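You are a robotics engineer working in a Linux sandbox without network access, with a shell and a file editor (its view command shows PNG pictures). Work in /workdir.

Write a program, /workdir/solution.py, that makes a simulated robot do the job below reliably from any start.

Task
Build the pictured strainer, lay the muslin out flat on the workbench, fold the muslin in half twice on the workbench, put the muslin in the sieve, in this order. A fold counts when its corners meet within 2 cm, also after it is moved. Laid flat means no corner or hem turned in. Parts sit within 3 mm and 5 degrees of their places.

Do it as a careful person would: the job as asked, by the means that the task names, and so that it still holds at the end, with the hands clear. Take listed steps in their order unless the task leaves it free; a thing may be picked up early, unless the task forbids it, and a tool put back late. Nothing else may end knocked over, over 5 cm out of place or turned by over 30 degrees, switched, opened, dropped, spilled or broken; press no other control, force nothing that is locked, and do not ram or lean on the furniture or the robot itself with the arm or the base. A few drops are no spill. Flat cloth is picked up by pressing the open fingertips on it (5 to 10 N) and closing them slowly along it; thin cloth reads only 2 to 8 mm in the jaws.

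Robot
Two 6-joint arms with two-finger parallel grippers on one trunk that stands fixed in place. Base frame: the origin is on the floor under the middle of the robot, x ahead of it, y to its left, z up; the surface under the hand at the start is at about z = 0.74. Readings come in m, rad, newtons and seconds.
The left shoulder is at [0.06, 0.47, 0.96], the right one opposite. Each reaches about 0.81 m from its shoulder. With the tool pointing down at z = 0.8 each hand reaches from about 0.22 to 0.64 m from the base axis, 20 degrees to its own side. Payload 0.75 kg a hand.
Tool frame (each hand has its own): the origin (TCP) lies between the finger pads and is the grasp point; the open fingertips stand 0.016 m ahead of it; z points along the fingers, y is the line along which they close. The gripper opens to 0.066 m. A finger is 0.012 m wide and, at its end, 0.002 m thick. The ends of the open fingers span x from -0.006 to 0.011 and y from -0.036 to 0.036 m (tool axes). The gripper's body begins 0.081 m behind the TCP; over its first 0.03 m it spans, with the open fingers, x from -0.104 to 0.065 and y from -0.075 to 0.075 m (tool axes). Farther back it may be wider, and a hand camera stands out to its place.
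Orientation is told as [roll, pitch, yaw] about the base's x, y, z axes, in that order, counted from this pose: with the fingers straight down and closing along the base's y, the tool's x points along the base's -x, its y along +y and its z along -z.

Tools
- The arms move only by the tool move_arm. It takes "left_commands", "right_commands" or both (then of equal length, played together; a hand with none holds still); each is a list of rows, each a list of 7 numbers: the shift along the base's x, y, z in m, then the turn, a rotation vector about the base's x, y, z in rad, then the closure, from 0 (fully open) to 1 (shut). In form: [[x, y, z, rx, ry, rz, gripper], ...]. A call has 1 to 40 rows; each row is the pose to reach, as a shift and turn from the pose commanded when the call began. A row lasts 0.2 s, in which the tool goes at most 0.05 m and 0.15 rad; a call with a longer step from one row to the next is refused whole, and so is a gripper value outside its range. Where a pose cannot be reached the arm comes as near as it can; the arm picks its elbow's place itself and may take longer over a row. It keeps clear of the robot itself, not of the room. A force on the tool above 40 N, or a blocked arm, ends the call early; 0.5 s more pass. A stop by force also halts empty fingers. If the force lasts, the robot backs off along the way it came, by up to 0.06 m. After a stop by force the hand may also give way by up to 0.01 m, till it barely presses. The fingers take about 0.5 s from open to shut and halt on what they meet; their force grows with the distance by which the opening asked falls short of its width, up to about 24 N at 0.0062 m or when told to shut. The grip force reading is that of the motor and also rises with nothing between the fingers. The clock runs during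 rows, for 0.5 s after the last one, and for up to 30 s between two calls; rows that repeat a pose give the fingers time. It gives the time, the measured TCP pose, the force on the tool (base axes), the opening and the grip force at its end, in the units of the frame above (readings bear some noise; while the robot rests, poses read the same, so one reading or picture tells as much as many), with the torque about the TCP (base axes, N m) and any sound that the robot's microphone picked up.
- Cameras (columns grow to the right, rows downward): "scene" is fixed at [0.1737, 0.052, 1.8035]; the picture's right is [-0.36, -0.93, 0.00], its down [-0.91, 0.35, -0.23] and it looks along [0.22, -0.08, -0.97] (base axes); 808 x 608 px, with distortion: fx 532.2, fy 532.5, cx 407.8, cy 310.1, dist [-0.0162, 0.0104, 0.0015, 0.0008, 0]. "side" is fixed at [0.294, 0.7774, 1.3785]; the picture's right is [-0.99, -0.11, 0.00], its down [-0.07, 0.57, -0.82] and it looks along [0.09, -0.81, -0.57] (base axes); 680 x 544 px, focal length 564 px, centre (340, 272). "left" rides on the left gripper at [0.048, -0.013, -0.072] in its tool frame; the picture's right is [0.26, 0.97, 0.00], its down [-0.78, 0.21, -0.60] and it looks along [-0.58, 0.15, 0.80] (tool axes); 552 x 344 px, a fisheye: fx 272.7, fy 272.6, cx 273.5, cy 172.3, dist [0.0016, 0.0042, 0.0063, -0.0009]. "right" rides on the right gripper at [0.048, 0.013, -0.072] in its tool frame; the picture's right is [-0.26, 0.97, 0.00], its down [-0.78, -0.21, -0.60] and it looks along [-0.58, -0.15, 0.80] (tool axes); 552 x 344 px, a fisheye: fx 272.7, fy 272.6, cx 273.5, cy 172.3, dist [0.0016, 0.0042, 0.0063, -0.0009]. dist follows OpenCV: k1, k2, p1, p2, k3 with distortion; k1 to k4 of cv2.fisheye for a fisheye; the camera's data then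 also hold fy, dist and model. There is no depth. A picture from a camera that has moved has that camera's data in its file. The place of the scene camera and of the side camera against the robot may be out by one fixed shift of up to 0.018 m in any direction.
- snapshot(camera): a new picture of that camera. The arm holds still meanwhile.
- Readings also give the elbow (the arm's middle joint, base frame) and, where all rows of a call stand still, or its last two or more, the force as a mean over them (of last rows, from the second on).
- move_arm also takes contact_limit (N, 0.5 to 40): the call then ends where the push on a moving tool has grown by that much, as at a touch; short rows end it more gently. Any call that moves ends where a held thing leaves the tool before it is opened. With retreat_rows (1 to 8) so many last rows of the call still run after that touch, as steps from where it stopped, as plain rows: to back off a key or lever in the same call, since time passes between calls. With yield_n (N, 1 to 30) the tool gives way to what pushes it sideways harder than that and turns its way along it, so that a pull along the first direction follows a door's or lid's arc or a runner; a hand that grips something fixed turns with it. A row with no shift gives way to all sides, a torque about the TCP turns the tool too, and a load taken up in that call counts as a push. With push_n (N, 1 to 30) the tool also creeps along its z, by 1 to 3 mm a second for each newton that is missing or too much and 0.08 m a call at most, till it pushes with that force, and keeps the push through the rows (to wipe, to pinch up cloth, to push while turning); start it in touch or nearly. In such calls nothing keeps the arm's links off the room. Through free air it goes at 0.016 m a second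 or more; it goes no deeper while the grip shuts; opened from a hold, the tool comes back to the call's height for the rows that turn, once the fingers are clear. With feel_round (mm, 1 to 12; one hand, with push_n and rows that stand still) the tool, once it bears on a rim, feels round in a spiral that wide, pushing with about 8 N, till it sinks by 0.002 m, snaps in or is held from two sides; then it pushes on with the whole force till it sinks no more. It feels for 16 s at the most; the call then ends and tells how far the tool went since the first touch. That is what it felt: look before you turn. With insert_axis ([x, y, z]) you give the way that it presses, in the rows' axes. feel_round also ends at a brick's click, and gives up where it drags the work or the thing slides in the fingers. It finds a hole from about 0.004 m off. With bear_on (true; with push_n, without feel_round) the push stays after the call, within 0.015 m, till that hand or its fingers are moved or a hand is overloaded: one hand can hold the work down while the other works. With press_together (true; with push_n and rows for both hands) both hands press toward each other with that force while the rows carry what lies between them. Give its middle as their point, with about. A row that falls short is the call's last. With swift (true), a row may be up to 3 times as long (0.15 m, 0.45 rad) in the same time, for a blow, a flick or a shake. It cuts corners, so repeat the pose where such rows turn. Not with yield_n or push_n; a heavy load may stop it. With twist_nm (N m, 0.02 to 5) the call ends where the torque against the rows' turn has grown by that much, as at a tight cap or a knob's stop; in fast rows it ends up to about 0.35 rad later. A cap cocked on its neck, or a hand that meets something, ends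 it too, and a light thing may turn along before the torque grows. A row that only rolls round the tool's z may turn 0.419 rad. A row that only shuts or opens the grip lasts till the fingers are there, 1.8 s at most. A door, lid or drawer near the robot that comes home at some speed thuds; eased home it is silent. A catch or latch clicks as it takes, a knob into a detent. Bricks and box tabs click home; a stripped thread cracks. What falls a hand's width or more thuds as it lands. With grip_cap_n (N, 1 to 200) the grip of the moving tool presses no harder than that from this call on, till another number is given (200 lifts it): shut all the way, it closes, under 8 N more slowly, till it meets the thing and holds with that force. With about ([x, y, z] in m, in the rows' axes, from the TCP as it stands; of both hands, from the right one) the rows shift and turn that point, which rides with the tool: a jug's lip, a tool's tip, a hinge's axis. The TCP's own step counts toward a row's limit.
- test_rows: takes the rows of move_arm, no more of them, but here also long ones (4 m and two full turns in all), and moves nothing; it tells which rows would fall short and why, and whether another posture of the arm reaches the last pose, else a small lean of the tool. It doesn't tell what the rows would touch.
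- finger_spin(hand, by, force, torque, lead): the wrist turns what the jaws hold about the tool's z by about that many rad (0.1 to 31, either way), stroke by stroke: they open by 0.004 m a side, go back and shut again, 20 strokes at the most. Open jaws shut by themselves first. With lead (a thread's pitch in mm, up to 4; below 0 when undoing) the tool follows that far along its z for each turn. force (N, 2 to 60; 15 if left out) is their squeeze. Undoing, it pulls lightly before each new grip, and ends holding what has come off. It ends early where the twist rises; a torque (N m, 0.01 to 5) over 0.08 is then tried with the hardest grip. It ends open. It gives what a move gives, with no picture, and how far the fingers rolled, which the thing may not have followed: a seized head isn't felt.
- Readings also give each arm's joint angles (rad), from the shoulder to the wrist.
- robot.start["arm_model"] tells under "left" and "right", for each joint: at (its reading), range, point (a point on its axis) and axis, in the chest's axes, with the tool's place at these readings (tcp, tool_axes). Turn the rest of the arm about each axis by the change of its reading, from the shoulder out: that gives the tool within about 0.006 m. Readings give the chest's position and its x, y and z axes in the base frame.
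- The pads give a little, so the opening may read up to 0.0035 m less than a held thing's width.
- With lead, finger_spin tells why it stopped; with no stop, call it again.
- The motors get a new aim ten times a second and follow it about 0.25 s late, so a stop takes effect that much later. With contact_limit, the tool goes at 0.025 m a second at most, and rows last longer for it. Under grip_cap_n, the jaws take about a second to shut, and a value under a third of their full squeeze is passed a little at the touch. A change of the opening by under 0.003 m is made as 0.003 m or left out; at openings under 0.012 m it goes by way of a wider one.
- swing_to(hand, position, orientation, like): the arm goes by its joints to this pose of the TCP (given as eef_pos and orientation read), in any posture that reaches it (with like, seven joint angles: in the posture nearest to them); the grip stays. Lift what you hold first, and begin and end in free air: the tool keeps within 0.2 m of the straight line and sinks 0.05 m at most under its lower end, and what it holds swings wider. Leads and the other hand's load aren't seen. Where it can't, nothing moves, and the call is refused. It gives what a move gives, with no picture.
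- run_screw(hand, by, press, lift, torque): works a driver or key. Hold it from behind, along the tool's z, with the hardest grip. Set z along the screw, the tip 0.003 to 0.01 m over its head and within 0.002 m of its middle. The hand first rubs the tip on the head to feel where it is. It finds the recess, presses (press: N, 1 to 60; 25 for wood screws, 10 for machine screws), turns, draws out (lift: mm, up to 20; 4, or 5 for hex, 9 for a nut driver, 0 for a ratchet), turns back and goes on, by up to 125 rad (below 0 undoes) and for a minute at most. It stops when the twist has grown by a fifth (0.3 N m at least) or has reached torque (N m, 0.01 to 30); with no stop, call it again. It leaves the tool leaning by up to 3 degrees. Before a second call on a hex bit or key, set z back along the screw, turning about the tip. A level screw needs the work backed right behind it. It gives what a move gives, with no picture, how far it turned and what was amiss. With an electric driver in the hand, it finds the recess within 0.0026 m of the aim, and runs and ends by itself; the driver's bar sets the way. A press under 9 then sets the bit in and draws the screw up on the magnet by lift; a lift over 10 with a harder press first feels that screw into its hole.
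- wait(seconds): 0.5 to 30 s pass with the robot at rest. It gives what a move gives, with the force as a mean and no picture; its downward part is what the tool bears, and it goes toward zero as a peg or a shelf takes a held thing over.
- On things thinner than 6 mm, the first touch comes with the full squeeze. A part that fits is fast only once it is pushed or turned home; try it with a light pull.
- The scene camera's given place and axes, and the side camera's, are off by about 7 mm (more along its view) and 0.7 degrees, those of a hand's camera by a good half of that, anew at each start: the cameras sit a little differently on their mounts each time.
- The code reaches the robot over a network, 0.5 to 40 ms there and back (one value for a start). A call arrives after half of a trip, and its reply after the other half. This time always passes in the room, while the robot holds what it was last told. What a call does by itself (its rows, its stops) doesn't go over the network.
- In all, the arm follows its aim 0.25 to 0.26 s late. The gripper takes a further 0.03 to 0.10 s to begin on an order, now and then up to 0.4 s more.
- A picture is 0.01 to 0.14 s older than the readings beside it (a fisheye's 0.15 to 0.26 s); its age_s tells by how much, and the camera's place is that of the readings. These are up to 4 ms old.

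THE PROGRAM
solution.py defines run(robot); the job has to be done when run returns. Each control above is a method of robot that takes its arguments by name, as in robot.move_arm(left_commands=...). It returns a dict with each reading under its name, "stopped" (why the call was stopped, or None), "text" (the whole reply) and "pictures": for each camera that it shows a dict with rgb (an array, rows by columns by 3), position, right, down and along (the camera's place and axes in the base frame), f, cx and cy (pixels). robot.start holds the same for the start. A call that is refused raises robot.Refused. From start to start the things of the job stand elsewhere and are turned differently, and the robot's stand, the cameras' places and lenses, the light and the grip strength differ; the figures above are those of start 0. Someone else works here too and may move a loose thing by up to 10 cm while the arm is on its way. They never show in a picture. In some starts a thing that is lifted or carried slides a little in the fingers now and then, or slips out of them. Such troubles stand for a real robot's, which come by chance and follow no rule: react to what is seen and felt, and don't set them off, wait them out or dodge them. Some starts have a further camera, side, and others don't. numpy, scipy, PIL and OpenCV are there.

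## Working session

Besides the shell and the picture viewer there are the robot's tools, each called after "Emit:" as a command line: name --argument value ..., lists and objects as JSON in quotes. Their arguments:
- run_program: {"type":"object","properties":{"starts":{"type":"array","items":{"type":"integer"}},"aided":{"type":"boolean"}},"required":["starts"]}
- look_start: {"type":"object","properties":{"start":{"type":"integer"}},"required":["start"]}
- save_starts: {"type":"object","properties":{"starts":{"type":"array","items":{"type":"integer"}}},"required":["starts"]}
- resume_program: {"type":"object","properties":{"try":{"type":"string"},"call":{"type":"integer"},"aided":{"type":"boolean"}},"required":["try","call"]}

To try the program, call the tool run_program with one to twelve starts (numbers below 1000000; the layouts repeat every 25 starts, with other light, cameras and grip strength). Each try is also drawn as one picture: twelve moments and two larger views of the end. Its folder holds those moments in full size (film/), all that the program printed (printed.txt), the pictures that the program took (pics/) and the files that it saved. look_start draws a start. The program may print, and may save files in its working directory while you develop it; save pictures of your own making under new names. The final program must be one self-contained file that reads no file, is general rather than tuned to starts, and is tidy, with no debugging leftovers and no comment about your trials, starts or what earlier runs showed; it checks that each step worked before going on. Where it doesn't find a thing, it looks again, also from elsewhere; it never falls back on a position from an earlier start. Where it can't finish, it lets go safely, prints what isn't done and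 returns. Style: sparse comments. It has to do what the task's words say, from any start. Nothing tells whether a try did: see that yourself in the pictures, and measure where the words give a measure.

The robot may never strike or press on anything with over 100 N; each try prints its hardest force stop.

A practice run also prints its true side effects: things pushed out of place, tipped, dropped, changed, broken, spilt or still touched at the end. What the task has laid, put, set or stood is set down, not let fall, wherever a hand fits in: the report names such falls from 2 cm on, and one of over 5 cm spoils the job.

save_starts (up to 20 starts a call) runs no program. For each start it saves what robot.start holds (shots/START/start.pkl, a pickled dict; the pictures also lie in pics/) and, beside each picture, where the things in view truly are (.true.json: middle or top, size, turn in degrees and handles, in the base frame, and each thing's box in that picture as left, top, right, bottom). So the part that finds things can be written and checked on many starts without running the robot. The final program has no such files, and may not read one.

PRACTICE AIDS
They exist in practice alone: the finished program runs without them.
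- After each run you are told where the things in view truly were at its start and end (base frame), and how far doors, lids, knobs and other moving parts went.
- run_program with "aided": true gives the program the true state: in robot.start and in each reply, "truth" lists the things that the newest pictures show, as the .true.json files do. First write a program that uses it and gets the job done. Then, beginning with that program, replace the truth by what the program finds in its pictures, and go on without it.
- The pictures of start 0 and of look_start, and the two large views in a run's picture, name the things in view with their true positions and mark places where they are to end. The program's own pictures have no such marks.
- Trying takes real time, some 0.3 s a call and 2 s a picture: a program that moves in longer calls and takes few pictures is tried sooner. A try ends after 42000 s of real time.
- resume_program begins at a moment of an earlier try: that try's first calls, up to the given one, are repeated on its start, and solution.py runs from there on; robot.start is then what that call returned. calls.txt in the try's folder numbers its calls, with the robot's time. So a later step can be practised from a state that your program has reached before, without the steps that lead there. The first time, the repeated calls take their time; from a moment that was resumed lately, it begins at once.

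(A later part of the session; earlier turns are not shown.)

Emit:
run_program --starts '[25,26,28,30,31,34,35,38,40,41,43,46]' --aided true

```text
start 25: the program ran to its end; ended at 477 s after 438 calls; force stops 0; side effects: none; picture: runs/066_start25/film.png
truly, at the start (base frame, m): bamboo leg middle [0.314, 0.178, 0.81], turned 91.0 degrees; bamboo leg middle [0.315, 0.118, 0.81], turned 91.0 degrees; bamboo leg middle [0.317, 0.058, 0.81], turned 91.0 degrees; bamboo leg middle [0.318, -0.002, 0.81], turned 91.0 degrees; sieve middle [0.529, 0.282, 0.772], turned -100.0 degrees; muslin middle [0.435, -0.242, 0.758], its own corners [[0.53, -0.269, 0.742], [0.497, -0.192, 0.741], [0.368, -0.155, 0.742], [0.414, -0.341, 0.741]], 26% lying open; workbench top [0.593, -0.23, 0.74], turned 91.0 degrees; sieve top [0.529, 0.282, 0.772], turned 80.0 degrees; parts board middle [0.44, 0.151, 0.75], turned -89.0 degrees; drip stand middle [0.478, 0.032, 0.771], turned -89.0 degrees; basket middle [0.384, -0.605, 0.765], turned -89.0 degrees
truly, at the end (base frame, m): bamboo leg middle [0.618, 0.163, 0.816], turned 102.0 degrees; bamboo leg middle [0.442, 0.169, 0.816], turned 96.0 degrees; bamboo leg middle [0.437, -0.007, 0.816], turned 78.0 degrees; bamboo leg middle [0.613, -0.013, 0.816], turned 66.0 degrees; sieve middle [0.529, 0.079, 0.883], turned -92.0 degrees; muslin middle [0.535, 0.073, 0.887], its own corners [[0.462, 0.123, 0.905], [0.485, 0.121, 0.885], [0.471, 0.128, 0.901], [0.462, 0.124, 0.904]], 26% lying open; workbench top [0.593, -0.23, 0.74], turned 91.0 degrees; sieve top [0.529, 0.079, 0.883], turned 88.0 degrees; basket middle [0.384, -0.605, 0.765], turned -89.0 degrees; parts board middle [0.44, 0.151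, 0.75], turned -89.0 degrees; steel platter middle [0.559, -0.601, 0.752], turned -89.0 degrees; small balance middle [0.501, -0.817, 0.772], turned -89.0 degrees; drip stand middle [0.528, 0.078, 0.771], turned -92.0 degrees; yellow key middle [0.425, -0.869, 0.773], slid to -0.0 (shut 0.0, open 0.002)
truly, parts that move: yellow key slides from 0 (shut) to 2 (open) mm: -0 at the start, -0 to -0 on the way, -0 at the end

start 26: the program ran to its end; ended at 459 s after 310 calls; force stops 0; side effects: muslin is still touched; picture: runs/066_start26/film.png
truly, at the start (base frame, m): bamboo leg middle [0.395, 0.148, 0.81], turned 85.0 degrees; bamboo leg middle [0.391, 0.088, 0.81], turned 85.0 degrees; bamboo leg middle [0.386, 0.028, 0.81], turned 85.0 degrees; bamboo leg middle [0.381, -0.032, 0.81], turned 85.0 degrees; sieve middle [0.58, 0.251, 0.772], turned -92.0 degrees; muslin middle [0.426, -0.311, 0.761], its own corners [[0.517, -0.313, 0.748], [0.454, -0.26, 0.741], [0.347, -0.268, 0.742], [0.426, -0.421, 0.747]], 22% lying open; workbench top [0.63, -0.288, 0.74], turned 85.0 degrees; sieve top [0.58, 0.251, 0.772], turned 88.0 degrees; drip stand middle [0.543, -0.015, 0.771], turned -95.0 degrees; parts board middle [0.518, 0.108, 0.75], turned -95.0 degrees; basket middle [0.382, -0.639, 0.765], turned -95.0 degrees; steel platter middle [0.556, -0.653, 0.752], turned -95.0 degrees
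truly, at the end (base frame, m): bamboo leg middle [0.695, 0.121, 0.816], turned 135.0 degrees; bamboo leg middle [0.52, 0.139, 0.816], turned 89.0 degrees; bamboo leg middle [0.502, -0.036, 0.816], turned 74.0 degrees; sieve middle [0.599, 0.042, 0.883], turned -96.0 degrees; muslin middle [0.401, -0.284, 0.78], its own corners [[0.299, -0.143, 0.741], [0.451, -0.153, 0.877], [0.439, -0.417, 0.889], [0.288, -0.413, 0.743]], 59% lying open; workbench top [0.63, -0.288, 0.74], turned 85.0 degrees; sieve top [0.599, 0.042, 0.883], turned 84.0 degrees; basket middle [0.382, -0.639, 0.765], turned -95.0 degrees; drip stand middle [0.599, 0.042, 0.771], turned -96.0 degrees; parts board middle [0.517, 0.107, 0.75], turned -95.0 degrees; steel platter middle [0.556, -0.653, 0.752], turned -95.0 degrees; leaflet middle [0.84, -0.01, 0.873], turned -99.0 degrees
truly, parts that move: yellow key slides from 0 (shut) to 2 (open) mm: -0 at the start, -0 to -0 on the way, -0 at the end

start 28: the program ran to its end; ended at 582 s after 398 calls; force stops 0; side effects: none; picture: runs/066_start28/film.png
truly, at the start (base frame, m): bamboo leg middle [0.389, 0.159, 0.81], turned 90.0 degrees; bamboo leg middle [0.389, 0.099, 0.81], turned 90.0 degrees; bamboo leg middle [0.39, 0.039, 0.81], turned 90.0 degrees; bamboo leg middle [0.39, -0.021, 0.81], turned 90.0 degrees; sieve middle [0.617, 0.281, 0.772], turned -86.0 degrees; muslin middle [0.439, -0.29, 0.76], its own corners [[0.523, -0.286, 0.746], [0.464, -0.236, 0.741], [0.362, -0.235, 0.741], [0.435, -0.39, 0.741]], 22% lying open; workbench top [0.66, -0.255, 0.74], turned 90.0 degrees; sieve top [0.617, 0.281, 0.772], turned 94.0 degrees; parts board middle [0.514, 0.13, 0.75], turned -90.0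 degrees; drip stand middle [0.55, 0.01, 0.771], turned -90.0 degrees
truly, at the end (base frame, m): bamboo leg middle [0.679, 0.149, 0.816], turned 148.0 degrees; bamboo leg middle [0.503, 0.139, 0.816], turned 101.0 degrees; sieve middle [0.596, 0.056, 0.883], turned -87.0 degrees; muslin middle [0.607, 0.032, 0.893], its own corners [[0.537, 0.114, 0.89], [0.547, 0.092, 0.885], [0.531, 0.094, 0.884], [0.574, 0.014, 0.893]], 30% lying open; workbench top [0.66, -0.255, 0.74], turned 90.0 degrees; sieve top [0.596, 0.056, 0.883], turned 93.0 degrees; basket middle [0.442, -0.626, 0.765], turned -90.0 degrees; parts board middle [0.514, 0.129, 0.75], turned -90.0 degrees; steel platter middle [0.617, -0.625, 0.752], turned -90.0 degrees; drip stand middle [0.596, 0.056, 0.771], turned -87.0 degrees; small balance middle [0.555, -0.84, 0.772], turned -90.0 degrees; yellow key middle [0.477, -0.89, 0.773], slid to -0.0 (shut 0.0, open 0.002)
truly, parts that move: yellow key slides from 0 (shut) to 2 (open) mm: -0 at the start, -0 to -0 on the way, -0 at the end

start 30: the program ran to its end; ended at 369 s after 353 calls; force stops 3, the hardest at 40 N; side effects: none; picture: runs/066_start30/film.png
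truly, at the start (base frame, m): bamboo leg middle [0.338, 0.324, 0.81], turned 89.0 degrees; bamboo leg middle [0.336, 0.264, 0.81], turned 89.0 degrees; bamboo leg middle [0.335, 0.204, 0.81], turned 89.0 degrees; bamboo leg middle [0.334, 0.144, 0.81], turned 89.0 degrees; sieve middle [0.551, 0.4, 0.772], turned 178.0 degrees; muslin middle [0.461, -0.12, 0.76], its own corners [[0.552, -0.113, 0.741], [0.5, -0.052, 0.741], [0.399, -0.062, 0.741], [0.477, -0.2, 0.741]], 21% lying open; workbench top [0.599, -0.096, 0.74], turned 89.0 degrees; sieve top [0.551, 0.4, 0.772], turned -2.0 degrees; drip stand middle [0.495, 0.171, 0.771], turned -91.0 degrees; parts board middle [0.462, 0.292, 0.75], turned -91.0 degrees; basket middle [0.374, -0.462, 0.765], turned -91.0 degrees
truly, at the end (base frame, m): bamboo leg middle [0.583, 0.261, 0.816], turned 114.0 degrees; bamboo leg middle [0.402, 0.09, 0.816], turned 61.0 degrees; bamboo leg middle [0.407, 0.266, 0.816], turned 108.0 degrees; sieve middle [0.493, 0.175, 0.883], turned 178.0 degrees; muslin middle [0.497, 0.162, 0.887], its own corners [[0.418, 0.215, 0.894], [0.441, 0.197, 0.884], [0.424, 0.207, 0.889], [0.42, 0.216, 0.893]], 27% lying open; workbench top [0.599, -0.096, 0.74], turned 89.0 degrees; sieve top [0.493, 0.175, 0.883], turned 88.0 degrees; basket middle [0.374, -0.462, 0.765], turned -91.0 degrees; parts board middle [0.462, 0.292, 0.75], turned -91.0 degrees; steel platter middle [0.549, -0.465, 0.752], turned -91.0 degrees; drip stand middle [0.493, 0.176, 0.771], turned -92.0 degrees; small balance middle [0.482, -0.679, 0.772], turned -91.0 degrees; yellow key middle [0.403, -0.727, 0.773], slid to -0.0 (shut 0.0, open 0.002)
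truly, parts that move: yellow key slides from 0 (shut) to 2 (open) mm: -0 at the start, -0 to -0 on the way, -0 at the end

start 31: the program ran to its end; ended at 464 s after 349 calls; force stops 0; side effects: none; picture: runs/066_start31/film.png
truly, at the start (base frame, m): bamboo leg middle [0.317, 0.139, 0.81], turned 94.0 degrees; bamboo leg middle [0.321, 0.079, 0.81], turned 94.0 degrees; bamboo leg middle [0.325, 0.02, 0.81], turned 94.0 degrees; bamboo leg middle [0.328, -0.04, 0.81], turned 94.0 degrees; sieve middle [0.471, 0.239, 0.772], turned -86.0 degrees; muslin middle [0.464, -0.278, 0.761], its own corners [[0.551, -0.231, 0.747], [0.47, -0.208, 0.741], [0.379, -0.236, 0.746], [0.506, -0.35, 0.741]], 20% lying open; workbench top [0.612, -0.258, 0.74], turned 94.0 degrees; sieve top [0.471, 0.239, 0.772], turned 94.0 degrees; parts board middle [0.444, 0.117, 0.75], turned -86.0 degrees; drip stand middle [0.486, 0.0, 0.771], turned -86.0 degrees
truly, at the end (base frame, m): bamboo leg middle [0.615, 0.152, 0.816], turned 155.0 degrees; bamboo leg middle [0.44, 0.14, 0.816], turned 103.0 degrees; bamboo leg middle [0.451, -0.035, 0.816], turned 92.0 degrees; sieve middle [0.534, 0.059, 0.883], turned -86.0 degrees; muslin middle [0.528, 0.047, 0.887], its own corners [[0.452, 0.103, 0.89], [0.444, 0.086, 0.884], [0.467, 0.103, 0.884], [0.459, 0.104, 0.888]], 28% lying open; workbench top [0.612, -0.258, 0.74], turned 94.0 degrees; sieve top [0.534, 0.059, 0.883], turned 94.0 degrees; basket middle [0.417, -0.641, 0.765], turned -86.0 degrees; steel platter middle [0.591, -0.63, 0.752], turned -86.0 degrees; parts board middle [0.444, 0.117, 0.75], turned -86.0 degrees; small balance middle [0.542, -0.848, 0.772], turned -86.0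 degrees; drip stand middle [0.533, 0.058, 0.771], turned -86.0 degrees; yellow key middle [0.467, -0.903, 0.773], slid to -0.0 (shut 0.0, open 0.002)
truly, parts that move: yellow key slides from 0 (shut) to 2 (open) mm: -0 at the start, -0 to -0 on the way, -0 at the end

start 34: the program ran to its end; ended at 577 s after 380 calls; force stops 0; side effects: none; picture: runs/066_start34/film.png
truly, at the start (base frame, m): bamboo leg middle [0.329, 0.134, 0.81], turned 85.0 degrees; bamboo leg middle [0.324, 0.074, 0.81], turned 85.0 degrees; bamboo leg middle [0.318, 0.014, 0.81], turned 85.0 degrees; bamboo leg middle [0.313, -0.046, 0.81], turned 85.0 degrees; sieve middle [0.579, 0.204, 0.772], turned -97.0 degrees; muslin middle [0.324, -0.352, 0.758], its own corners [[0.412, -0.332, 0.745], [0.351, -0.282, 0.741], [0.24, -0.344, 0.743], [0.33, -0.441, 0.74]], 21% lying open; workbench top [0.559, -0.304, 0.74], turned 85.0 degrees; sieve top [0.579, 0.204, 0.772], turned 83.0 degrees; drip stand middle [0.475, -0.031, 0.771], turned -95.0 degrees; parts board middle [0.451, 0.092, 0.75], turned -95.0 degrees; basket middle [0.306, -0.653, 0.765], turned -95.0 degrees; steel platter middle [0.481, -0.669, 0.752], turned -95.0 degrees
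truly, at the end (base frame, m): bamboo leg middle [0.455, 0.116, 0.816], turned 86.0 degrees; bamboo leg middle [0.432, -0.059, 0.816], turned 67.0 degrees; bamboo leg middle [0.607, -0.081, 0.816], turned 60.0 degrees; sieve middle [0.531, 0.017, 0.883], turned -97.0 degrees; muslin middle [0.295, -0.292, 0.747], its own corners [[0.285, -0.202, 0.744], [0.312, -0.35, 0.741], [0.384, -0.441, 0.741], [0.399, -0.206, 0.74]], 62% lying open; workbench top [0.559, -0.304, 0.74], turned 85.0 degrees; sieve top [0.531, 0.017, 0.883], turned 83.0 degrees; basket middle [0.306, -0.653, 0.765], turned -95.0 degrees; parts board middle [0.451, 0.092, 0.75], turned -95.0 degrees; steel platter middle [0.481, -0.669, 0.752], turned -95.0 degrees; drip stand middle [0.531, 0.018, 0.771], turned -97.0 degrees; small balance middle [0.398, -0.877, 0.772], turned -95.0 degrees

start 35: the program ran to its end; ended at 460 s after 430 calls; force stops 0; side effects: none; picture: runs/066_start35/film.png
truly, at the start (base frame, m): bamboo leg middle [0.309, 0.25, 0.81], turned 92.0 degrees; bamboo leg middle [0.311, 0.19, 0.81], turned 92.0 degrees; bamboo leg middle [0.313, 0.13, 0.81], turned 92.0 degrees; bamboo leg middle [0.315, 0.07, 0.81], turned 92.0 degrees; sieve middle [0.451, 0.341, 0.772], turned -172.0 degrees; muslin middle [0.468, -0.16, 0.757], its own corners [[0.566, -0.152, 0.741], [0.506, -0.091, 0.741], [0.41, -0.083, 0.742], [0.453, -0.269, 0.743]], 27% lying open; workbench top [0.592, -0.156, 0.74], turned 92.0 degrees; sieve top [0.451, 0.341, 0.772], turned 8.0 degrees; parts board middle [0.435, 0.224, 0.75], turned -88.0 degrees; drip stand middle [0.474, 0.105, 0.771], turned -88.0 degrees
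truly, at the end (base frame, m): bamboo leg middle [0.561, 0.022, 0.816], turned 150.0 degrees; bamboo leg middle [0.558, 0.198, 0.816], turned 112.0 degrees; bamboo leg middle [0.382, 0.195, 0.816], turned 103.0 degrees; bamboo leg middle [0.385, 0.019, 0.816], turned 83.0 degrees; sieve middle [0.472, 0.108, 0.883], turned -179.0 degrees; muslin middle [0.479, 0.094, 0.887], its own corners [[0.416, 0.153, 0.884], [0.422, 0.142, 0.885], [0.406, 0.155, 0.893], [0.411, 0.152, 0.897]], 26% lying open; workbench top [0.592, -0.156, 0.74], turned 92.0 degrees; sieve top [0.472, 0.108, 0.883], turned 91.0 degrees; basket middle [0.387, -0.533, 0.765], turned -88.0 degrees; parts board middle [0.435, 0.224, 0.75], turned -88.0 degrees; steel platter middle [0.562, -0.527, 0.752], turned -88.0 degrees; drip stand middle [0.471, 0.108, 0.771], turned -89.0 degrees; small balance middle [0.506, -0.744, 0.772], turned -88.0 degrees; yellow key middle [0.43, -0.797, 0.773], slid to -0.0 (shut 0.0, open 0.002)
truly, parts that move: yellow key slides from 0 (shut) to 2 (open) mm: -0 at the start, -0 to -0 on the way, -0 at the end

start 38: the program ran to its end; ended at 508 s after 413 calls; force stops 0; side effects: none; picture: runs/066_start38/film.png
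truly, at the start (base frame, m): bamboo leg middle [0.296, 0.266, 0.81], turned 97.0 degrees; bamboo leg middle [0.303, 0.206, 0.81], turned 97.0 degrees; bamboo leg middle [0.31, 0.147, 0.81], turned 97.0 degrees; bamboo leg middle [0.317, 0.087, 0.81], turned 97.0 degrees; sieve middle [0.535, 0.38, 0.772], turned 8.0 degrees; muslin middle [0.517, -0.193, 0.76], its own corners [[0.613, -0.18, 0.748], [0.549, -0.131, 0.741], [0.449, -0.156, 0.741], [0.525, -0.291, 0.741]], 21% lying open; workbench top [0.611, -0.116, 0.74], turned 97.0 degrees; sieve top [0.535, 0.38, 0.772], turned -172.0 degrees; drip stand middle [0.472, 0.135, 0.771], turned -83.0 degrees; parts board middle [0.424, 0.25, 0.75], turned -83.0 degrees; leaflet middle [0.817, 0.154, 0.873], turned -83.0 degrees
truly, at the end (base frame, m): bamboo leg middle [0.568, 0.059, 0.816], turned 166.0 degrees; bamboo leg middle [0.543, 0.234, 0.816], turned 108.0 degrees; bamboo leg middle [0.393, 0.035, 0.816], turned 74.0 degrees; bamboo leg middle [0.369, 0.209, 0.816], turned 123.0 degrees; sieve middle [0.468, 0.135, 0.883], turned 8.0 degrees; muslin middle [0.37, -0.114, 0.743], its own corners [[0.285, -0.072, 0.761], [0.297, -0.093, 0.741], [0.298, -0.086, 0.749], [0.282, -0.08, 0.743]], 29% lying open; workbench top [0.611, -0.116, 0.74], turned 97.0 degrees; sieve top [0.468, 0.135, 0.883], turned 98.0 degrees; basket middle [0.435, -0.508, 0.765], turned -83.0 degrees; parts board middle [0.425, 0.251, 0.75], turned -84.0 degrees; steel platter middle [0.609, -0.488, 0.752], turned -83.0 degrees; drip stand middle [0.468, 0.134, 0.771], turned -82.0 degrees; small balance middle [0.571, -0.709, 0.772], turned -83.0 degrees; yellow key middle [0.499, -0.768, 0.773], slid to -0.0 (shut 0.0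, open 0.002)
truly, parts that move: yellow key slides from 0 (shut) to 2 (open) mm: -0 at the start, -0 to -0 on the way, -0 at the end

start 40: the program ran to its end; ended at 552 s after 364 calls; force stops 0; side effects: none; picture: runs/066_start40/film.png
truly, at the start (base frame, m): bamboo leg middle [0.337, 0.137, 0.81], turned 93.0 degrees; bamboo leg middle [0.34, 0.077, 0.81], turned 93.0 degrees; bamboo leg middle [0.343, 0.018, 0.81], turned 93.0 degrees; bamboo leg middle [0.345, -0.042, 0.81], turned 93.0 degrees; sieve middle [0.522, 0.253, 0.772], turned 98.0 degrees; muslin middle [0.522, -0.311, 0.764], its own corners [[0.613, -0.333, 0.741], [0.562, -0.274, 0.741], [0.469, -0.23, 0.785], [0.526, -0.384, 0.741]], 23% lying open; workbench top [0.624, -0.265, 0.74], turned 93.0 degrees; sieve top [0.522, 0.253, 0.772], turned -82.0 degrees; parts board middle [0.463, 0.113, 0.75], turned -87.0 degrees; drip stand middle [0.504, -0.005, 0.771], turned -87.0 degrees
truly, at the end (base frame, m): bamboo leg middle [0.591, 0.13, 0.816], turned 148.0 degrees; bamboo leg middle [0.415, 0.147, 0.817], turned 92.0 degrees; bamboo leg middle [0.4, -0.031, 0.817], turned 77.0 degrees; bamboo leg middle [0.575, -0.046, 0.816], turned 62.0 degrees; sieve middle [0.45, 0.086, 0.847], turned -180.0 degrees; muslin middle [0.436, -0.295, 0.741], its own corners [[0.304, -0.438, 0.741], [0.577, -0.423, 0.741], [0.564, -0.156, 0.755], [0.303, -0.176, 0.748]], 99% lying open; workbench top [0.624, -0.265, 0.74], turned 93.0 degrees; sieve top [0.45, 0.086, 0.848], turned -96.0 degrees; basket middle [0.422, -0.645, 0.765], turned -87.0 degrees; parts board middle [0.464, 0.113, 0.75], turned -87.0 degrees; steel platter middle [0.597, -0.637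, 0.752], turned -87.0 degrees; drip stand middle [0.496, 0.05, 0.771], turned -95.0 degrees; small balance middle [0.543, -0.854, 0.772], turned -87.0 degrees; yellow key middle [0.468, -0.908, 0.773], slid to -0.0 (shut 0.0, open 0.002)
truly, parts that move: yellow key slides from 0 (shut) to 2 (open) mm: -0 at the start, -0 to -0 on the way, -0 at the end

start 41: the program ran to its end; ended at 355 s after 272 calls; force stops 0; side effects: none; picture: runs/066_start41/film.png
truly, at the start (base frame, m): bamboo leg middle [0.328, 0.351, 0.81], turned 93.0 degrees; bamboo leg middle [0.33, 0.291, 0.81], turned 93.0 degrees; bamboo leg middle [0.333, 0.231, 0.81], turned 93.0 degrees; bamboo leg middle [0.336, 0.171, 0.81], turned 93.0 degrees; sieve middle [0.512, 0.465, 0.772], turned -10.0 degrees; muslin middle [0.499, -0.123, 0.759], its own corners [[0.584, -0.092, 0.748], [0.516, -0.046, 0.741], [0.424, -0.097, 0.773], [0.525, -0.211, 0.74]], 21% lying open; workbench top [0.615, -0.052, 0.74], turned 93.0 degrees; sieve top [0.512, 0.465, 0.772], turned 170.0 degrees; drip stand middle [0.494, 0.208, 0.771], turned -87.0 degrees; parts board middle [0.454, 0.326, 0.75], turned -87.0 degrees; leaflet middle [0.778, 0.183, 0.873], turned -90.0 degrees; basket middle [0.412, -0.431, 0.765], turned -87.0 degrees
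truly, at the end (base frame, m): bamboo leg middle [0.584, 0.128, 0.816], turned 139.0 degrees; bamboo leg middle [0.577, 0.303, 0.816], turned 115.0 degrees; bamboo leg middle [0.408, 0.121, 0.816], turned 53.0 degrees; bamboo leg middle [0.401, 0.296, 0.816], turned 135.0 degrees; sieve middle [0.493, 0.212, 0.883], turned 2.0 degrees; muslin middle [0.334, -0.116, 0.744], its own corners [[0.27, -0.255, 0.741], [0.286, 0.017, 0.741], [0.262, 0.017, 0.751], [0.266, -0.237, 0.753]], 47% lying open; workbench top [0.615, -0.052, 0.74], turned 93.0 degrees; sieve top [0.493, 0.212, 0.883], turned 92.0 degrees; basket middle [0.412, -0.431, 0.765], turned -87.0 degrees; parts board middle [0.454, 0.326, 0.75], turned -88.0 degrees; steel platter middle [0.587, -0.424, 0.752], turned -87.0 degrees; drip stand middle [0.493, 0.212, 0.771], turned -88.0 degrees; small balance middle [0.533, -0.641, 0.772], turned -87.0 degrees; yellow key middle [0.458, -0.695, 0.773], slid to -0.0 (shut 0.0, open 0.002)
truly, parts that move: yellow key slides from 0 (shut) to 2 (open) mm: -0 at the start, -0 to -0 on the way, -0 at the end

start 43: the program ran to its end; ended at 431 s after 409 calls; force stops 0; side effects: none; picture: runs/066_start43/film.png
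truly, at the start (base frame, m): bamboo leg middle [0.305, 0.212, 0.81], turned 92.0 degrees; bamboo leg middle [0.308, 0.152, 0.81], turned 92.0 degrees; bamboo leg middle [0.311, 0.092, 0.81], turned 92.0 degrees; bamboo leg middle [0.313, 0.032, 0.81], turned 92.0 degrees; sieve middle [0.461, 0.309, 0.772], turned -88.0 degrees; muslin middle [0.503, -0.208, 0.759], its own corners [[0.592, -0.267, 0.741], [0.567, -0.175, 0.741], [0.454, -0.118, 0.742], [0.482, -0.303, 0.741]], 27% lying open; workbench top [0.592, -0.191, 0.74], turned 92.0 degrees; sieve top [0.461, 0.309, 0.772], turned 92.0 degrees; parts board middle [0.432, 0.188, 0.75], turned -88.0 degrees; drip stand middle [0.472, 0.069, 0.771], turned -88.0 degrees; basket middle [0.389, -0.57, 0.765], turned -88.0 degrees
truly, at the end (base frame, m): bamboo leg middle [0.609, 0.216, 0.816], turned 102.0 degrees; bamboo leg middle [0.43, 0.044, 0.816], turned 82.0 degrees; bamboo leg middle [0.433, 0.219, 0.816], turned 94.0 degrees; bamboo leg middle [0.605, 0.04, 0.816], turned 68.0 degrees; sieve middle [0.519, 0.13, 0.883], turned -91.0 degrees; muslin middle [0.529, 0.113, 0.887], its own corners [[0.457, 0.166, 0.893], [0.463, 0.166, 0.884], [0.455, 0.168, 0.89], [0.46, 0.175, 0.886]], 26% lying open; workbench top [0.592, -0.191, 0.74], turned 92.0 degrees; sieve top [0.519, 0.13, 0.883], turned 89.0 degrees; basket middle [0.389, -0.57, 0.765], turned -88.0 degrees; parts board middle [0.431, 0.188, 0.75], turned -88.0 degrees; steel platter middle [0.564, -0.562, 0.752], turned -88.0 degrees; drip stand middle [0.519, 0.13, 0.771], turned -91.0 degrees; small balance middle [0.511, -0.78, 0.772], turned -88.0 degrees; yellow key middle [0.435, -0.833, 0.773], slid to -0.0 (shut 0.0, open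 0.002)
truly, parts that move: yellow key slides from 0 (shut) to 2 (open) mm: -0 at the start, -0 to -0 on the way, -0 at the end

start 46: the program ran to its end; ended at 470 s after 422 calls; force stops 0; side effects: none; picture: runs/066_start46/film.png
truly, at the start (base frame, m): bamboo leg middle [0.302, 0.255, 0.81], turned 93.0 degrees; bamboo leg middle [0.305, 0.195, 0.81], turned 93.0 degrees; bamboo leg middle [0.308, 0.135, 0.81], turned 93.0 degrees; bamboo leg middle [0.311, 0.075, 0.81], turned 93.0 degrees; sieve middle [0.5, 0.386, 0.772], turned 174.0 degrees; muslin middle [0.452, -0.169, 0.762], its own corners [[0.538, -0.221, 0.745], [0.503, -0.106, 0.741], [0.405, -0.084, 0.743], [0.436, -0.254, 0.741]], 22% lying open; workbench top [0.591, -0.147, 0.74], turned 93.0 degrees; sieve top [0.5, 0.386, 0.772], turned -6.0 degrees; drip stand middle [0.469, 0.113, 0.771], turned -87.0 degrees; parts board middle [0.428, 0.231, 0.75], turned -87.0 degrees; basket middle [0.39, -0.527, 0.765], turned -87.0 degrees
truly, at the end (base frame, m): bamboo leg middle [0.562, 0.029, 0.816], turned 153.0 degrees; bamboo leg middle [0.386, 0.017, 0.816], turned 88.0 degrees; bamboo leg middle [0.374, 0.193, 0.816], turned 117.0 degrees; sieve middle [0.469, 0.11, 0.883], turned -176.0 degrees; muslin middle [0.486, 0.098, 0.889], its own corners [[0.421, 0.144, 0.891], [0.412, 0.138, 0.885], [0.405, 0.141, 0.885], [0.411, 0.156, 0.899]], 26% lying open; workbench top [0.591, -0.147, 0.74], turned 93.0 degrees; sieve top [0.469, 0.11, 0.883], turned 94.0 degrees; basket middle [0.39, -0.527, 0.765], turned -87.0 degrees; parts board middle [0.428, 0.231, 0.75], turned -87.0 degrees; steel platter middle [0.565, -0.518, 0.752], turned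 -87.0 degrees; drip stand middle [0.468, 0.111, 0.771], turned -86.0 degrees; small balance middle [0.513, -0.736, 0.772], turned -87.0 degrees; yellow key middle [0.437, -0.79, 0.773], slid to -0.0 (shut 0.0, open 0.002)
truly, parts that move: yellow key slides from 0 (shut) to 2 (open) mm: -0 at the start, -0 to -0 on the way, -0 at the end
```

```bash
cd /workdir; cp -r src src_v12; for s in 25 26 28 30 31 34; do echo "== $s"; grep -v -E "^strainer|land|held|hang|slide|  low|stretch" runs/066_start$s/log.txt | tr -s ' ' | tr '\n' ';'; echo; done
```

```text
== 25
built 229;home [-196 -162];state 247 0.26 # 83; spread 1; pinch H0 l2.0 t16 s-108 r2.0 t11 s5 # 89;state 289 0.77 60/39z13 64/80z6 5/5z1 45/25z8 at [ 9 43] # 92; iron;state 312 0.9 3/4z12 43/43z21 14/10z1 8/1z11 at [ -1 -45] # 93; iron;state 335 0.99 4/3z11 14/23z20 4/6z1 7/4z11 at [ 0 -6] # 94; wipe;state 345 0.98 4/3z11 7/13z16 4/5z1 7/3z11 at [ 1 -6] # 95; pinch H0 l0.0 t26 s-5 r2.2 t16 s5 # 99; pinch H1 l0.0 t22 s-5 # 101; pinch H2 l2.0 t25 s-5 # 103; half [2 0] seen [ 18 13 -2 -259] off [11 -1 9 0] # 104;RAW1 386 L [17 -6] R [7 8] z [ 1 14 3 1] # 113; folded [ 2 4 5 -4] [0 0 0 0] [5 5 4 4]; pinch B0 r3.0 t46 s0 # 116; left behind 0.0 0.32; stub [ 0 -4];HELD2 406 [28 10] [18 -6] [ 6 -56] [ 13 -67] z [ 1 16 41 12] gap 68 69 # 122;RAW2 408 [28 10] [18 -5] [ 1 -6] [ 2 -7] z [ 1 15 33 37] gap 19 37 # 124;FOLD2 425 [39 13] [5 0] [-5 -1] [-3 -1] z [ 1 10 16 16] gap 10 16 # 125; stance 0.006 [0.3 0.59 0.24] [18 17 13] [-0.44 0.49 -1.31] 93; folded [2 5 3 4] [1 0 0 0] [2 3 3 4]; jutted [-2 -3] true [22 -3] 19 # 127; brink [-1 -3] # 128; scooped 2.7 [-8 3 3] [ 9 4 -15] [ 19 2 -16] [ 16 -2 -16] # 132; left behind 0.0 1.0;UP 464 [ -8 -49] [-1 10] [-3 7] [1 6] z [365 388 397 395] gap 10 33 # 134;DOWN 472 [213 237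] [-13 12] [-21 13] [-20 7] z [151 170 173 175] gap 25 33 # 137;END 477 [-42 44] [-14 7] [-23 3] [-23 2] z [145 161 164 165] gap 23 31 # 139; in sieve (np.float64(1.05), np.int64(0));DONE True;
== 26
built 241;home [-216 -142];state 259 0.22 # 90; spread 1; pinch H0 l1.4 t8 s-5 r2.0 t10 s5 # 96;state 299 0.63 61/21z1 6/13z3 87/56z2 90/75z13 at [14 13] # 99; iron;state 320 0.95 4/5z6 3/9z12 8/6z1 14/9z13 at [-6 -8] # 100; turn; moved 0.96 [207 -10] 49; moved 1.0 [ 7 16] 7; moved 0.99 [ 0 10] 2;state 360 0.94 13/16z13 3/6z6 2/8z12 4/8z1 at [ 0 10] # 104; iron;state 380 0.96 16/13z13 3/5z5 4/2z12 3/9z1 at [20 6] # 105; relay 0 A; moved 1.01 [-4 11] 0; pinch H0 l2.2 t20 s7 r1.7 t16 s5 # 110;state 419 0.93 21/8z3 4/1z7 2/7z12 10/8z12 at [-9 15] # 113; iron;state 440 0.97 0/2z8 3/2z6 2/5z13 4/10z1 at [39 28] # 114; pinch H0 l1.4 t12 s18 r1.7 t25 s5 # 118;FAIL Slip() [('run', 2614), ('first_fold', 2259), ('drape', 2106), ('draw', 2043), ('lead', 2039)];
== 28
built 246;home [-216 -142];state 264 0.22 # 89; spread 1; pinch H0 l1.5 t13 s-27 r2.0 t19 s5 # 95;state 303 0.7 21/10z1 6/7z27 82/62z6 86/87z1 at [4 7] # 98; iron;state 324 0.94 21/2z1 57/39z-38 6/7z1 10/4z11 at [-11 10] # 99; wipe; wipe;state 354 0.95 20/2z1 56/34z-28 5/8z1 10/3z11 at [-12 9] # 100; relay -1 B; moved 1.02 [219 22] 54; moved 1.0 [82 22] 29; moved 0.99 [25 26] 2; moved 1.02 [-7 12] -1; pinch H0 l2.0 t20 s108 r1.8 t16 s18 # 108;state 438 0.87 53/93z10 40/43z5 3/10z10 0/12z3 at [-28 9] # 111; iron;state 460 0.98 2/9z4 1/8z9 3/8z10 3/11z1 at [-3 -3] # 112; pinch H0 l2.0 t11 s12 r1.5 t16 s5 # 116; half [24 0] seen [ 22 33 -11 -238] off [15 -1 15 5] # 117; half [10 1] seen [ 15 29 -15 -242] off [15 1 15 6] # 118;RAW1 494 L [18 -3] R [-8 8] z [12 11 12 1] # 127; folded [-13 5 1 3] [0 1 0 3] [2 6 3 0]; pinch B0 r2.0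 t42 s0 # 130; left behind 0.0 1.0; stub [-2 -1];HELD2 514 [26 30] [17 -6] [ 41 -15] [ 5 -48] z [10 7 17 41] gap 49 57 # 136;RAW2 516 [26 30] [17 -6] [20 13] [ 6 -24] z [10 7 17 19] gap 40 40 # 138;FOLD2 534 [29 26] [ 20 -10] [13 17] [ 7 -23] z [ 1 2 9 11] gap 40 40 # 139; stance 0.006 [0.6 0.87 0. ] [ 7 26 23] [ 1.05 0.28 -2.81] 1; folded [12 5 6 0] [0 2 1 0] [3 7 3 4]; jutted [-3 -1] true [14 3] 18 # 141; brink [-7 18] # 142; scooped 2.5 [ 13 1 -16] [-2 -4 -4] [ 0 -3 -33] [14 -9 2] # 146; left behind 0.0 1.0;UP 568 [ 12 -50] [13 -4] [ 9 22] [ 18 -51] z [392 378 392 272] gap 74 141 # 148;DOWN 576 [214 222] [15 -4] [ 8 11] [ 34 -73] z [169 163 187 152] gap 88 95 # 151;END 582 [-65 38] [16 -2] [ 6 20] [ 43 -80] z [144 145 150 153] gap 107 107 # 153; in sieve (np.float64(1.18), np.int64(157));DONE False;
== 30
built 196;home [-192 -182];state 201 0.21 # 76; spread 1; STOP 208.8 stroke<pinch<take<take_edge< in row 6 (left hand): the force on the tool ; STOP 209.9 stroke<pinch<take<take_edge< in row 3 (left hand): the force on the tool ; STOP 210.9 stroke<pinch<take<take_edge< in row 3 (left hand): the force on the tool ; pinch H0 l1.8 t10 s7 r2.0 t34 s5 # 81;state 232 0.76 64/22z2 83/117z18 7/5z1 10/6z9 at [-10 -3] # 84; iron;state 256 1.0 1/3z3 3/1z3 5/5z1 9/8z9 at [-3 2] # 85; pinch H0 l1.5 t14 s-5 r6.6 t12 s5 # 89; half [2 0] seen [ 9 1 11 -272] off [10 -3 8 -1] # 90;RAW1 280 L [-1 -3] R [-3 6] z [ 1 17 3 1] # 99; folded [1 2 9 3] [2 0 0 0] [6 5 2 3]; pinch B0 r8.6 t51 s0 # 102; left behind 0.0 0.8; stub [ 2 -5];HELD2 299 [22 -7] [ 0 -2] [ 5 -34] [ 12 -50] z [ 1 17 52 44] gap 51 67 # 108;RAW2 301 [22 -7] [-5 2] [-6 13] [ 1 13] z [ 1 9 14 12] gap 14 19 # 110;FOLD2 317 [ 25 -10] [-5 4] [-4 13] [-1 13] z [ 1 6 10 10] gap 14 16 # 111; stance 0.006 [0.5 0.66 0.16] [13 21 16]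 [-2.25 0.1 0.53] 52; folded [6 7 8 3] [0 0 0 5] [ 4 3 4 11]; jutted [ 0 -2] true [ 20 -15] 20 # 113; brink [-2 -1] # 114; SHORT 345.0 scoop<pick_up<endgame<_run_c left row 3: the arm would meet the ; scooped 2.6 [ 5 0 12] [20 2 -5] [ 19 -3 -17] [ 21 -7 -18] # 118; left behind 0.0 1.0;UP 356 [-13 -57] [-2 -1] [5 4] [6 4] z [375 397 407 408] gap 9 34 # 120;DOWN 364 [137 204] [-13 8] [-14 13] [-15 13] z [146 160 172 175] gap 20 35 # 123;END 369 [-53 19] [-17 9] [-22 18] [-24 17] z [144 149 153 154] gap 29 31 # 125; in sieve (np.float64(1.06), np.int64(0));DONE True;
== 31
built 268;home [-216 -142];state 286 0.2 # 100; spread 1; pinch H0 l1.7 t18 s-5 r1.9 t35 s5 # 106;state 328 0.85 26/4z1 70/100z9 3/6z1 6/2z3 at [11 9] # 109; iron;state 351 0.95 3/4z1 11/9z10 4/7z1 5/4z4 at [ -6 -11] # 110; pinch H0 l1.9 t11 s1 r1.7 t9 s5 # 114; half [4 7] seen [ -16 -14 -15 -284] off [-22 -10 3 -8] # 115;RAW1 376 L [35 10] R [14 17] z [-4 1 2 1] # 124; folded [ 2 -16 3 -8] [0 0 0 1] [2 1 5 4]; pinch B0 r2.1 t58 s0 # 127; left behind 0.0 1.0; stub [ 0 -7];HELD2 396 [-36 -32] [29 11] [36 -9] [ 24 -65] z [-2 3 43 14] gap 76 77 # 133;RAW2 398 [-36 -32] [26 11] [20 14] [12 17] z [-2 1 9 9] gap 28 28 # 135;FOLD2 415 [-32 -28] [26 11] [19 14] [14 18] z [0 1 6 7] gap 28 28 # 136; stance 0.006 [0.5 0.87 0.08] [10 26 25] [ 0.91 0.26 -2.74] 1; folded [ 10 -10 -1 -1] [1 0 0 0] [2 0 2 3]; jutted [-1 -4] true [ 11 -28] 24 # 138; brink [-4 -3] # 139; scooped 2.7 [30 19 -7] [ 8 5 -21] [ 16 2 -25] [ 21 -1 -30] # 143; left behind 0.0 1.0;UP 450 [ -9 -88] [14 21] [12 22] [10 23] z [390 380 389 396] gap 26 27 # 145;DOWN 458 [186 230] [25 3] [17 1] [12 0] z [160 177 183 188] gap 25 31 # 148;END 464 [-87 34] [24 15] [16 17] [ 9 16] z [144 144 148 150] gap 29 29 # 150; in sieve (np.float64(1.11), np.int64(0));DONE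 True;
== 34
built 215;home [-208 -142];state 233 0.21 # 78; spread 1; pinch H0 l1.6 t8 s-56 r2.2 t9 s5 # 85;state 301 0.37 # 88; spread -1; pinch T0 l1.7 t26 s74 r1.8 t48 s-5 # 93; SHORT 334.5 visit<withdraw<put_down<flat left row 3: joint 6 at its end (1 i;state 346 0.51 101/85z1 126/310z3 52/26z11 7/7z1 at [-76 -40] # 96; spread -1; pinch T0 l1.9 t26 s56 r6.5 t13 s-5 # 103; SLIP;state 402 0.27 # 104; spread 0; pinch T0 r2.2 t32 s0 # 107;state 432 0.27 # 108; spread 1; pinch H0 l1.7 t24 s-108 r1.9 t4 s5 # 113;state 467 0.32 # 116; spread -1;state 512 0.35 # 121; spread -1; pinch T0 l2.0 t47 s-18 r2.2 t96 s-5 # 128;FAIL Failure('time') [('run', 2614), ('flatten', 2195), ('dev_state', 2544)];
```

```bash
cd /workdir; for s in 35 38 40 41 43 46; do echo "== $s"; grep -v -E "^strainer|land|held|hang|slide|  low|stretch" runs/066_start$s/log.txt | tr -s ' ' | tr '\n' ';'; echo; done
```

```text
== 35
built 226;home [-188 -182];state 230 0.27 # 83; spread 1; pinch H0 l1.4 t11 s-108 r1.2 t19 s5 # 89;state 274 0.89 16/6z9 53/55z24 5/4z1 20/23z1 at [13 4] # 92; iron;state 297 0.99 0/5z8 1/6z1 5/2z1 16/16z1 at [-4 -4] # 93; turn; moved 0.9 [60 27] 47; moved 0.99 [-1 17] 3;state 326 0.95 12/19z0 1/3z8 2/3z1 25/17z1 at [-1 17] # 96; iron;state 346 1.0 5/2z1 1/4z8 2/5z1 3/4z1 at [0 2] # 97; pinch H0 l1.5 t3 s-5 r2.2 t18 s5 # 101; half [0 0] seen [ 15 4 11 -269] off [ 1 1 2 -1] # 102;RAW1 371 L [ 7 -15] R [-7 4] z [1 2 6 1] # 111; folded [ 7 -3 8 -6] [0 0 0 0] [3 1 2 3]; pinch B0 r5.0 t58 s0 # 114; left behind 0.0 1.0; stub [ 1 -9];HELD2 390 [13 1] [ 3 -13] [ -8 -42] [ 9 -65] z [ 1 2 42 20] gap 66 69 # 120;RAW2 392 [13 1] [ 3 -12] [-3 -5] [ 4 -6] z [ 1 1 28 29] gap 12 29 # 122;FOLD2 409 [21 0] [ 5 -14] [-8 2] [-2 -1] z [ 1 1 10 15] gap 21 23 # 123; stance 0.006 [0.4 0.59 0.24] [16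 17 13] [-0.58 0.3 -1.2 ] 86; folded [4 3 1 6] [0 0 0 0] [1 1 3 4]; jutted [-1 -4] true [13 -1] 21 # 125; brink [-3 -3] # 126; SHORT 435.5 scoop<pick_up<endgame<_run_c left row 1: the arm would meet the ; scooped 2.9 [ 9 3 -12] [ 5 1 -3] [ 19 0 -24] [ 15 -3 -24] # 130; left behind 0.0 1.0;UP 447 [-16 -35] [ 0 -5] [0 2] [5 4] z [397 388 412 409] gap 10 25 # 132;DOWN 454 [137 219] [ 2 -6] [-9 5] [-3 3] z [164 156 176 177] gap 16 25 # 135;END 460 [-53 47] [ 6 -11] [-10 2] [-5 -1] z [144 145 153 157] gap 21 22 # 137; in sieve (np.float64(1.07), np.int64(0));DONE True;
== 38
built 235;home [-188 -182];state 238 0.21 # 83; spread 1; pinch H0 l2.2 t18 s-5 r1.5 t11 s5 # 89;state 278 0.81 44/18z13 76/78z5 5/4z1 8/8z13 at [-21 8] # 92; iron;state 301 0.99 2/3z8 8/8z12 3/4z1 8/7z13 at [ 0 -2] # 93; pinch H0 l1.9 t7 s-5 r1.9 t19 s5 # 97; half [5 0] seen [ 13 21 -7 -249] off [10 1 6 0] # 98;RAW1 325 L [-1 -5] R [-7 13] z [ 1 13 16 1] # 107; folded [6 2 5 1] [2 2 0 1] [8 9 2 2]; pinch B0 r1.9 t48 s0 # 110; left behind 0.0 1.0; stub [ 0 -7];HELD2 344 [ 7 18] [-2 -3] [9 1] [ 19 -63] z [ 1 12 21 10] gap 65 66 # 116;RAW2 346 [ 7 18] [-3 -2] [-6 7] [10 8] z [ 1 12 5 23] gap 16 25 # 118;FOLD2 363 [11 17] [-3 3] [-6 11] [ 6 10] z [ 1 5 3 14] gap 12 18 # 119; stance 0.006 [0.2 0.66 0.08] [19 21 17] [-0.51 0.14 -1.11] 40; folded [4 3 0 4] [0 0 0 6] [ 3 3 3 -2]; jutted [-3 -3] true [ 22 -13] 20 # 121; brink [-2 0] # 122; scooped 10.9 [ 1 12 11] [15 6 3] [18 7 -5] [ 10 -5 -23] # 126; left behind 0.9 0.0;BACK 414 [-18 -17] [-1 3] [-9 8] [-1 15] z [ 0 9 4 12] gap 15 19 # 128; folded [4 1 5 3] [0 0 0 0] [5 2 3 5]; jutted [ 2 -2] true [ 21 -12] 21 # 130; brink [-2 2] # 131; scooped 2.5 [-6 16 21] [6 1 5] [11 2 -3] [ 2 -1 -25] # 135; left behind 0.98 0.02;BACK 461 [-11 -17] [4 5] [-9 11] [-4 17] z [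 1 9 1 15] gap 17 22 # 137; folded [ 6 1 10 6] [2 0 0 7] [ 5 1 3 10]; jutted [-2 -4] true [ 22 -19] 21 # 139; brink [-1 4] # 140; scooped 2.8 [-8 1 24] [ 4 5 16] [17 7 10] [ 22 -4 -15] # 144; left behind 0.86 0.14;BACK 508 [-11 -25] [2 7] [-13 15] [-10 22] z [ 1 9 3 21] gap 24 31 # 146;FAIL Slip() [('run', 2615), ('endgame', 2594), ('pick_up', 2387)];
== 40
built 237;home [-216 -142];state 255 0.23 # 85; spread 1; pinch H0 l0.0 t34 s18 r2.1 t8 s5 # 91; pinch H1 l0.0 t39 s18 # 93; SLIP;state 290 0.26 # 94; spread -1; pinch T0 l1.8 t18 s108 r1.8 t15 s-5 # 100;state 344 0.47 # 103; spread -1; pinch T0 l0.0 t17 s5 r1.5 t15 s-5 # 109; pinch T1 l3.0 t21 s5 # 111;state 394 0.74 42/55z36 9/43z5 62/65z7 84/75z9 at [-19 20] # 114; iron;state 415 0.93 48/17z-18 33/48z-1 3/40z8 12/24z1 at [-43 -26] # 115; wipe; wipe;state 448 0.93 46/22z-10 31/49z0 4/40z7 7/19z1 at [-44 -30] # 116; relay -1 B; moved 0.96 [188 24] 48; moved 0.9 [-32 10] 3; moved 0.99 [-11 4] -1; moved 0.99 [-3 7] 0; pinch H0 l2.1 t26 s108 r1.8 t18 s-5 # 124;state 531 0.94 26/96z12 6/121z7 2/104z1 15/73z19 at [-35 2] # 127; iron;FAIL Failure('time') [('run', 2614), ('flatten', 2195), ('dev_state', 2544)];
== 41
built 235;home [-216 -214];state 238 0.21 # 89; spread 1; pinch H0 l2.1 t14 s-5 r2.2 t15 s5 # 95;state 278 0.74 69/69z1 78/95z4 2/13z1 28/23z3 at [-2 52] # 98; iron;state 300 0.95 2/4z1 1/8z14 3/10z1 7/5z2 at [-15 -43] # 99; moved 0.99 [ 3 -3] -1;state 312 0.94 1/3z1 2/9z14 3/10z1 8/4z2 at [ 3 -3] # 101; pinch H0 l2.0 t14 s-5 r1.9 t17 s5 # 105; half [31 2] seen [ -4 27 -20 -244] off [16 -2 10 -1] # 106; half [27 4] seen [ -14 25 -16 -246] off [16 3 -9 5] # 107; half [30 3] seen [ -12 26 -18 -245] off [18 2 -3 3] # 108;RAW1 351 L [-24 1] R [-4 18] z [ 1 11 13 1] # 117; folded [ 5 -26 4 0] [0 0 5 0] [2 1 7 3];FAIL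 Slip() [('run', 2615), ('endgame', 2593), ('second_fold', 2289), ('folded', 2282)];
== 43
built 221;home [-192 -182];state 240 0.27 # 83; spread 1; pinch H0 l2.3 t18 s18 r1.9 t10 s5 # 89;state 283 0.79 52/33z8 81/82z3 7/2z1 8/8z1 at [10 23] # 92; iron;state 306 0.98 1/5z7 5/9z10 3/4z1 7/6z1 at [2 8] # 93; pinch H0 l1.8 t15 s-5 r1.9 t13 s5 # 97; half [7 0] seen [ 19 9 6 -263] off [13 0 7 2] # 98;RAW1 331 L [0 5] R [2 8] z [ 2 8 10 1] # 107; folded [1 3 8 0] [0 3 0 5] [6 0 2 3]; pinch B0 r2.9 t49 s0 # 110; left behind 0.07 0.51; stub [ 0 -4];HELD2 350 [25 7] [-4 5] [ 8 -52] [ 10 -57] z [ 3 8 37 9] gap 64 65 # 116;RAW2 352 [25 7] [-5 4] [3 5] [7 0] z [ 1 7 21 27] gap 13 27 # 118;FOLD2 369 [36 10] [-7 5] [-2 9] [-1 3] z [ 2 5 8 14] gap 9 12 # 119; stance 0.006 [0.3 0.59 0.24] [18 17 13] [-0.48 0.42 -1.27] 88; folded [ 5 7 -1 6] [2 0 0 0] [8 5 4 5]; jutted [-4 -5] true [15 -7] 20 # 121; jutted [-2 -3] true [16 -4] 20 # 122; brink [-3 2] # 123; scooped 3.9 [6 1 1] [18 0 -2] [ 13 5 -14] [15 -1 -9] # 127; left behind 0.0 1.0;UP 418 [-13 -41] [-2 -4] [ 0 10] [2 4] z [377 389 392 390] gap 14 18 # 129;DOWN 426 [194 275] [-12 1] [-4 12] [-8 3] z [156 161 168 166] gap 14 17 # 132;END 431 [-55 38] [-8 2] [-3 9] [-6 0] z [144 150 146 153] gap 9 12 # 134; in sieve (np.float64(1.07), np.int64(0));DONE True;
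== 46
built 229;home [-192 -182];state 232 0.22 # 86; spread 1; pinch H0 l1.8 t7 s-5 r1.8 t10 s5 # 92;state 274 0.85 35/26z1 59/56z12 4/5z1 7/6z1 at [19 30] # 95; iron;state 297 0.96 7/5z1 9/6z5 5/6z1 5/2z1 at [-11 -23] # 96; pinch H0 l2.1 t14 s-5 r1.8 t13 s5 # 100; half [0 0] seen [ 20 7 11 -264] off [ 7 -1 3 0] # 101;RAW1 322 L [-5 3] R [4 2] z [5 1 2 1] # 110; folded [4 1 8 0] [ 2 10 1 0] [7 2 4 6]; pinch B0 r2.1 t45 s0 # 113; left behind 0.04 0.23; stub [ 0 -6];HELD2 341 [27 3] [-10 4] [ 10 -48] [ 11 -59] z [ 5 1 39 38] gap 66 76 # 119;RAW2 342 [27 3] [-12 5] [ 9 15] [ 6 -7] z [ 5 1 22 17] gap 23 31 # 121;FOLD2 359 [39 4] [-13 5] [ 5 18] [ 5 -2] z [ 4 1 19 10] gap 22 28 # 122; stance 0.006 [0.4 0.59 0.24] [16 17 13] [-0.6 0.26 -1.19] 66; folded [23 4 -3 7] [12 6 1 2] [25 11 5 7]; jutted [-2 -3] true [ 26 -17] 24 # 124; brink [ 1 -6] # 125; scooped 3.9 [4 5 4] [17 9 5] [ 9 2 -18] [1 2 0] # 129; left behind 0.97 0.03;BACK 411 [ 9 -23] [-11 0] [ 1 16] [7 5] z [ 3 4 22 10] gap 20 27 # 131; folded [20 3 -3 4] [14 5 1 5] [21 10 7 1]; jutted [-7 -8] true [ 19 -21] 24 # 134; jutted [1 1] true [ 26 -12] 23 # 135; brink [ 1 -8] # 136; scooped 2.4 [ 4 2 -2] [15 2 -5] [ 7 3 -25] [-3 2 -9] # 140; left behind 0.0 1.0;UP 457 [ -6 -43] [-3 -5] [ 5 16] [5 9] z [374 385 391 374] gap 22 24 # 142;DOWN 465 [146 209] [-10 0] [ 1 14] [7 5] z [153 158 173 159] gap 18 24 # 145;END 470 [-55 30] [-7 3] [ 0 18] [9 6] z [145 145 159 151] gap 18 23 # 147; in sieve (np.float64(1.09), np.int64(0));DONE True;
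```

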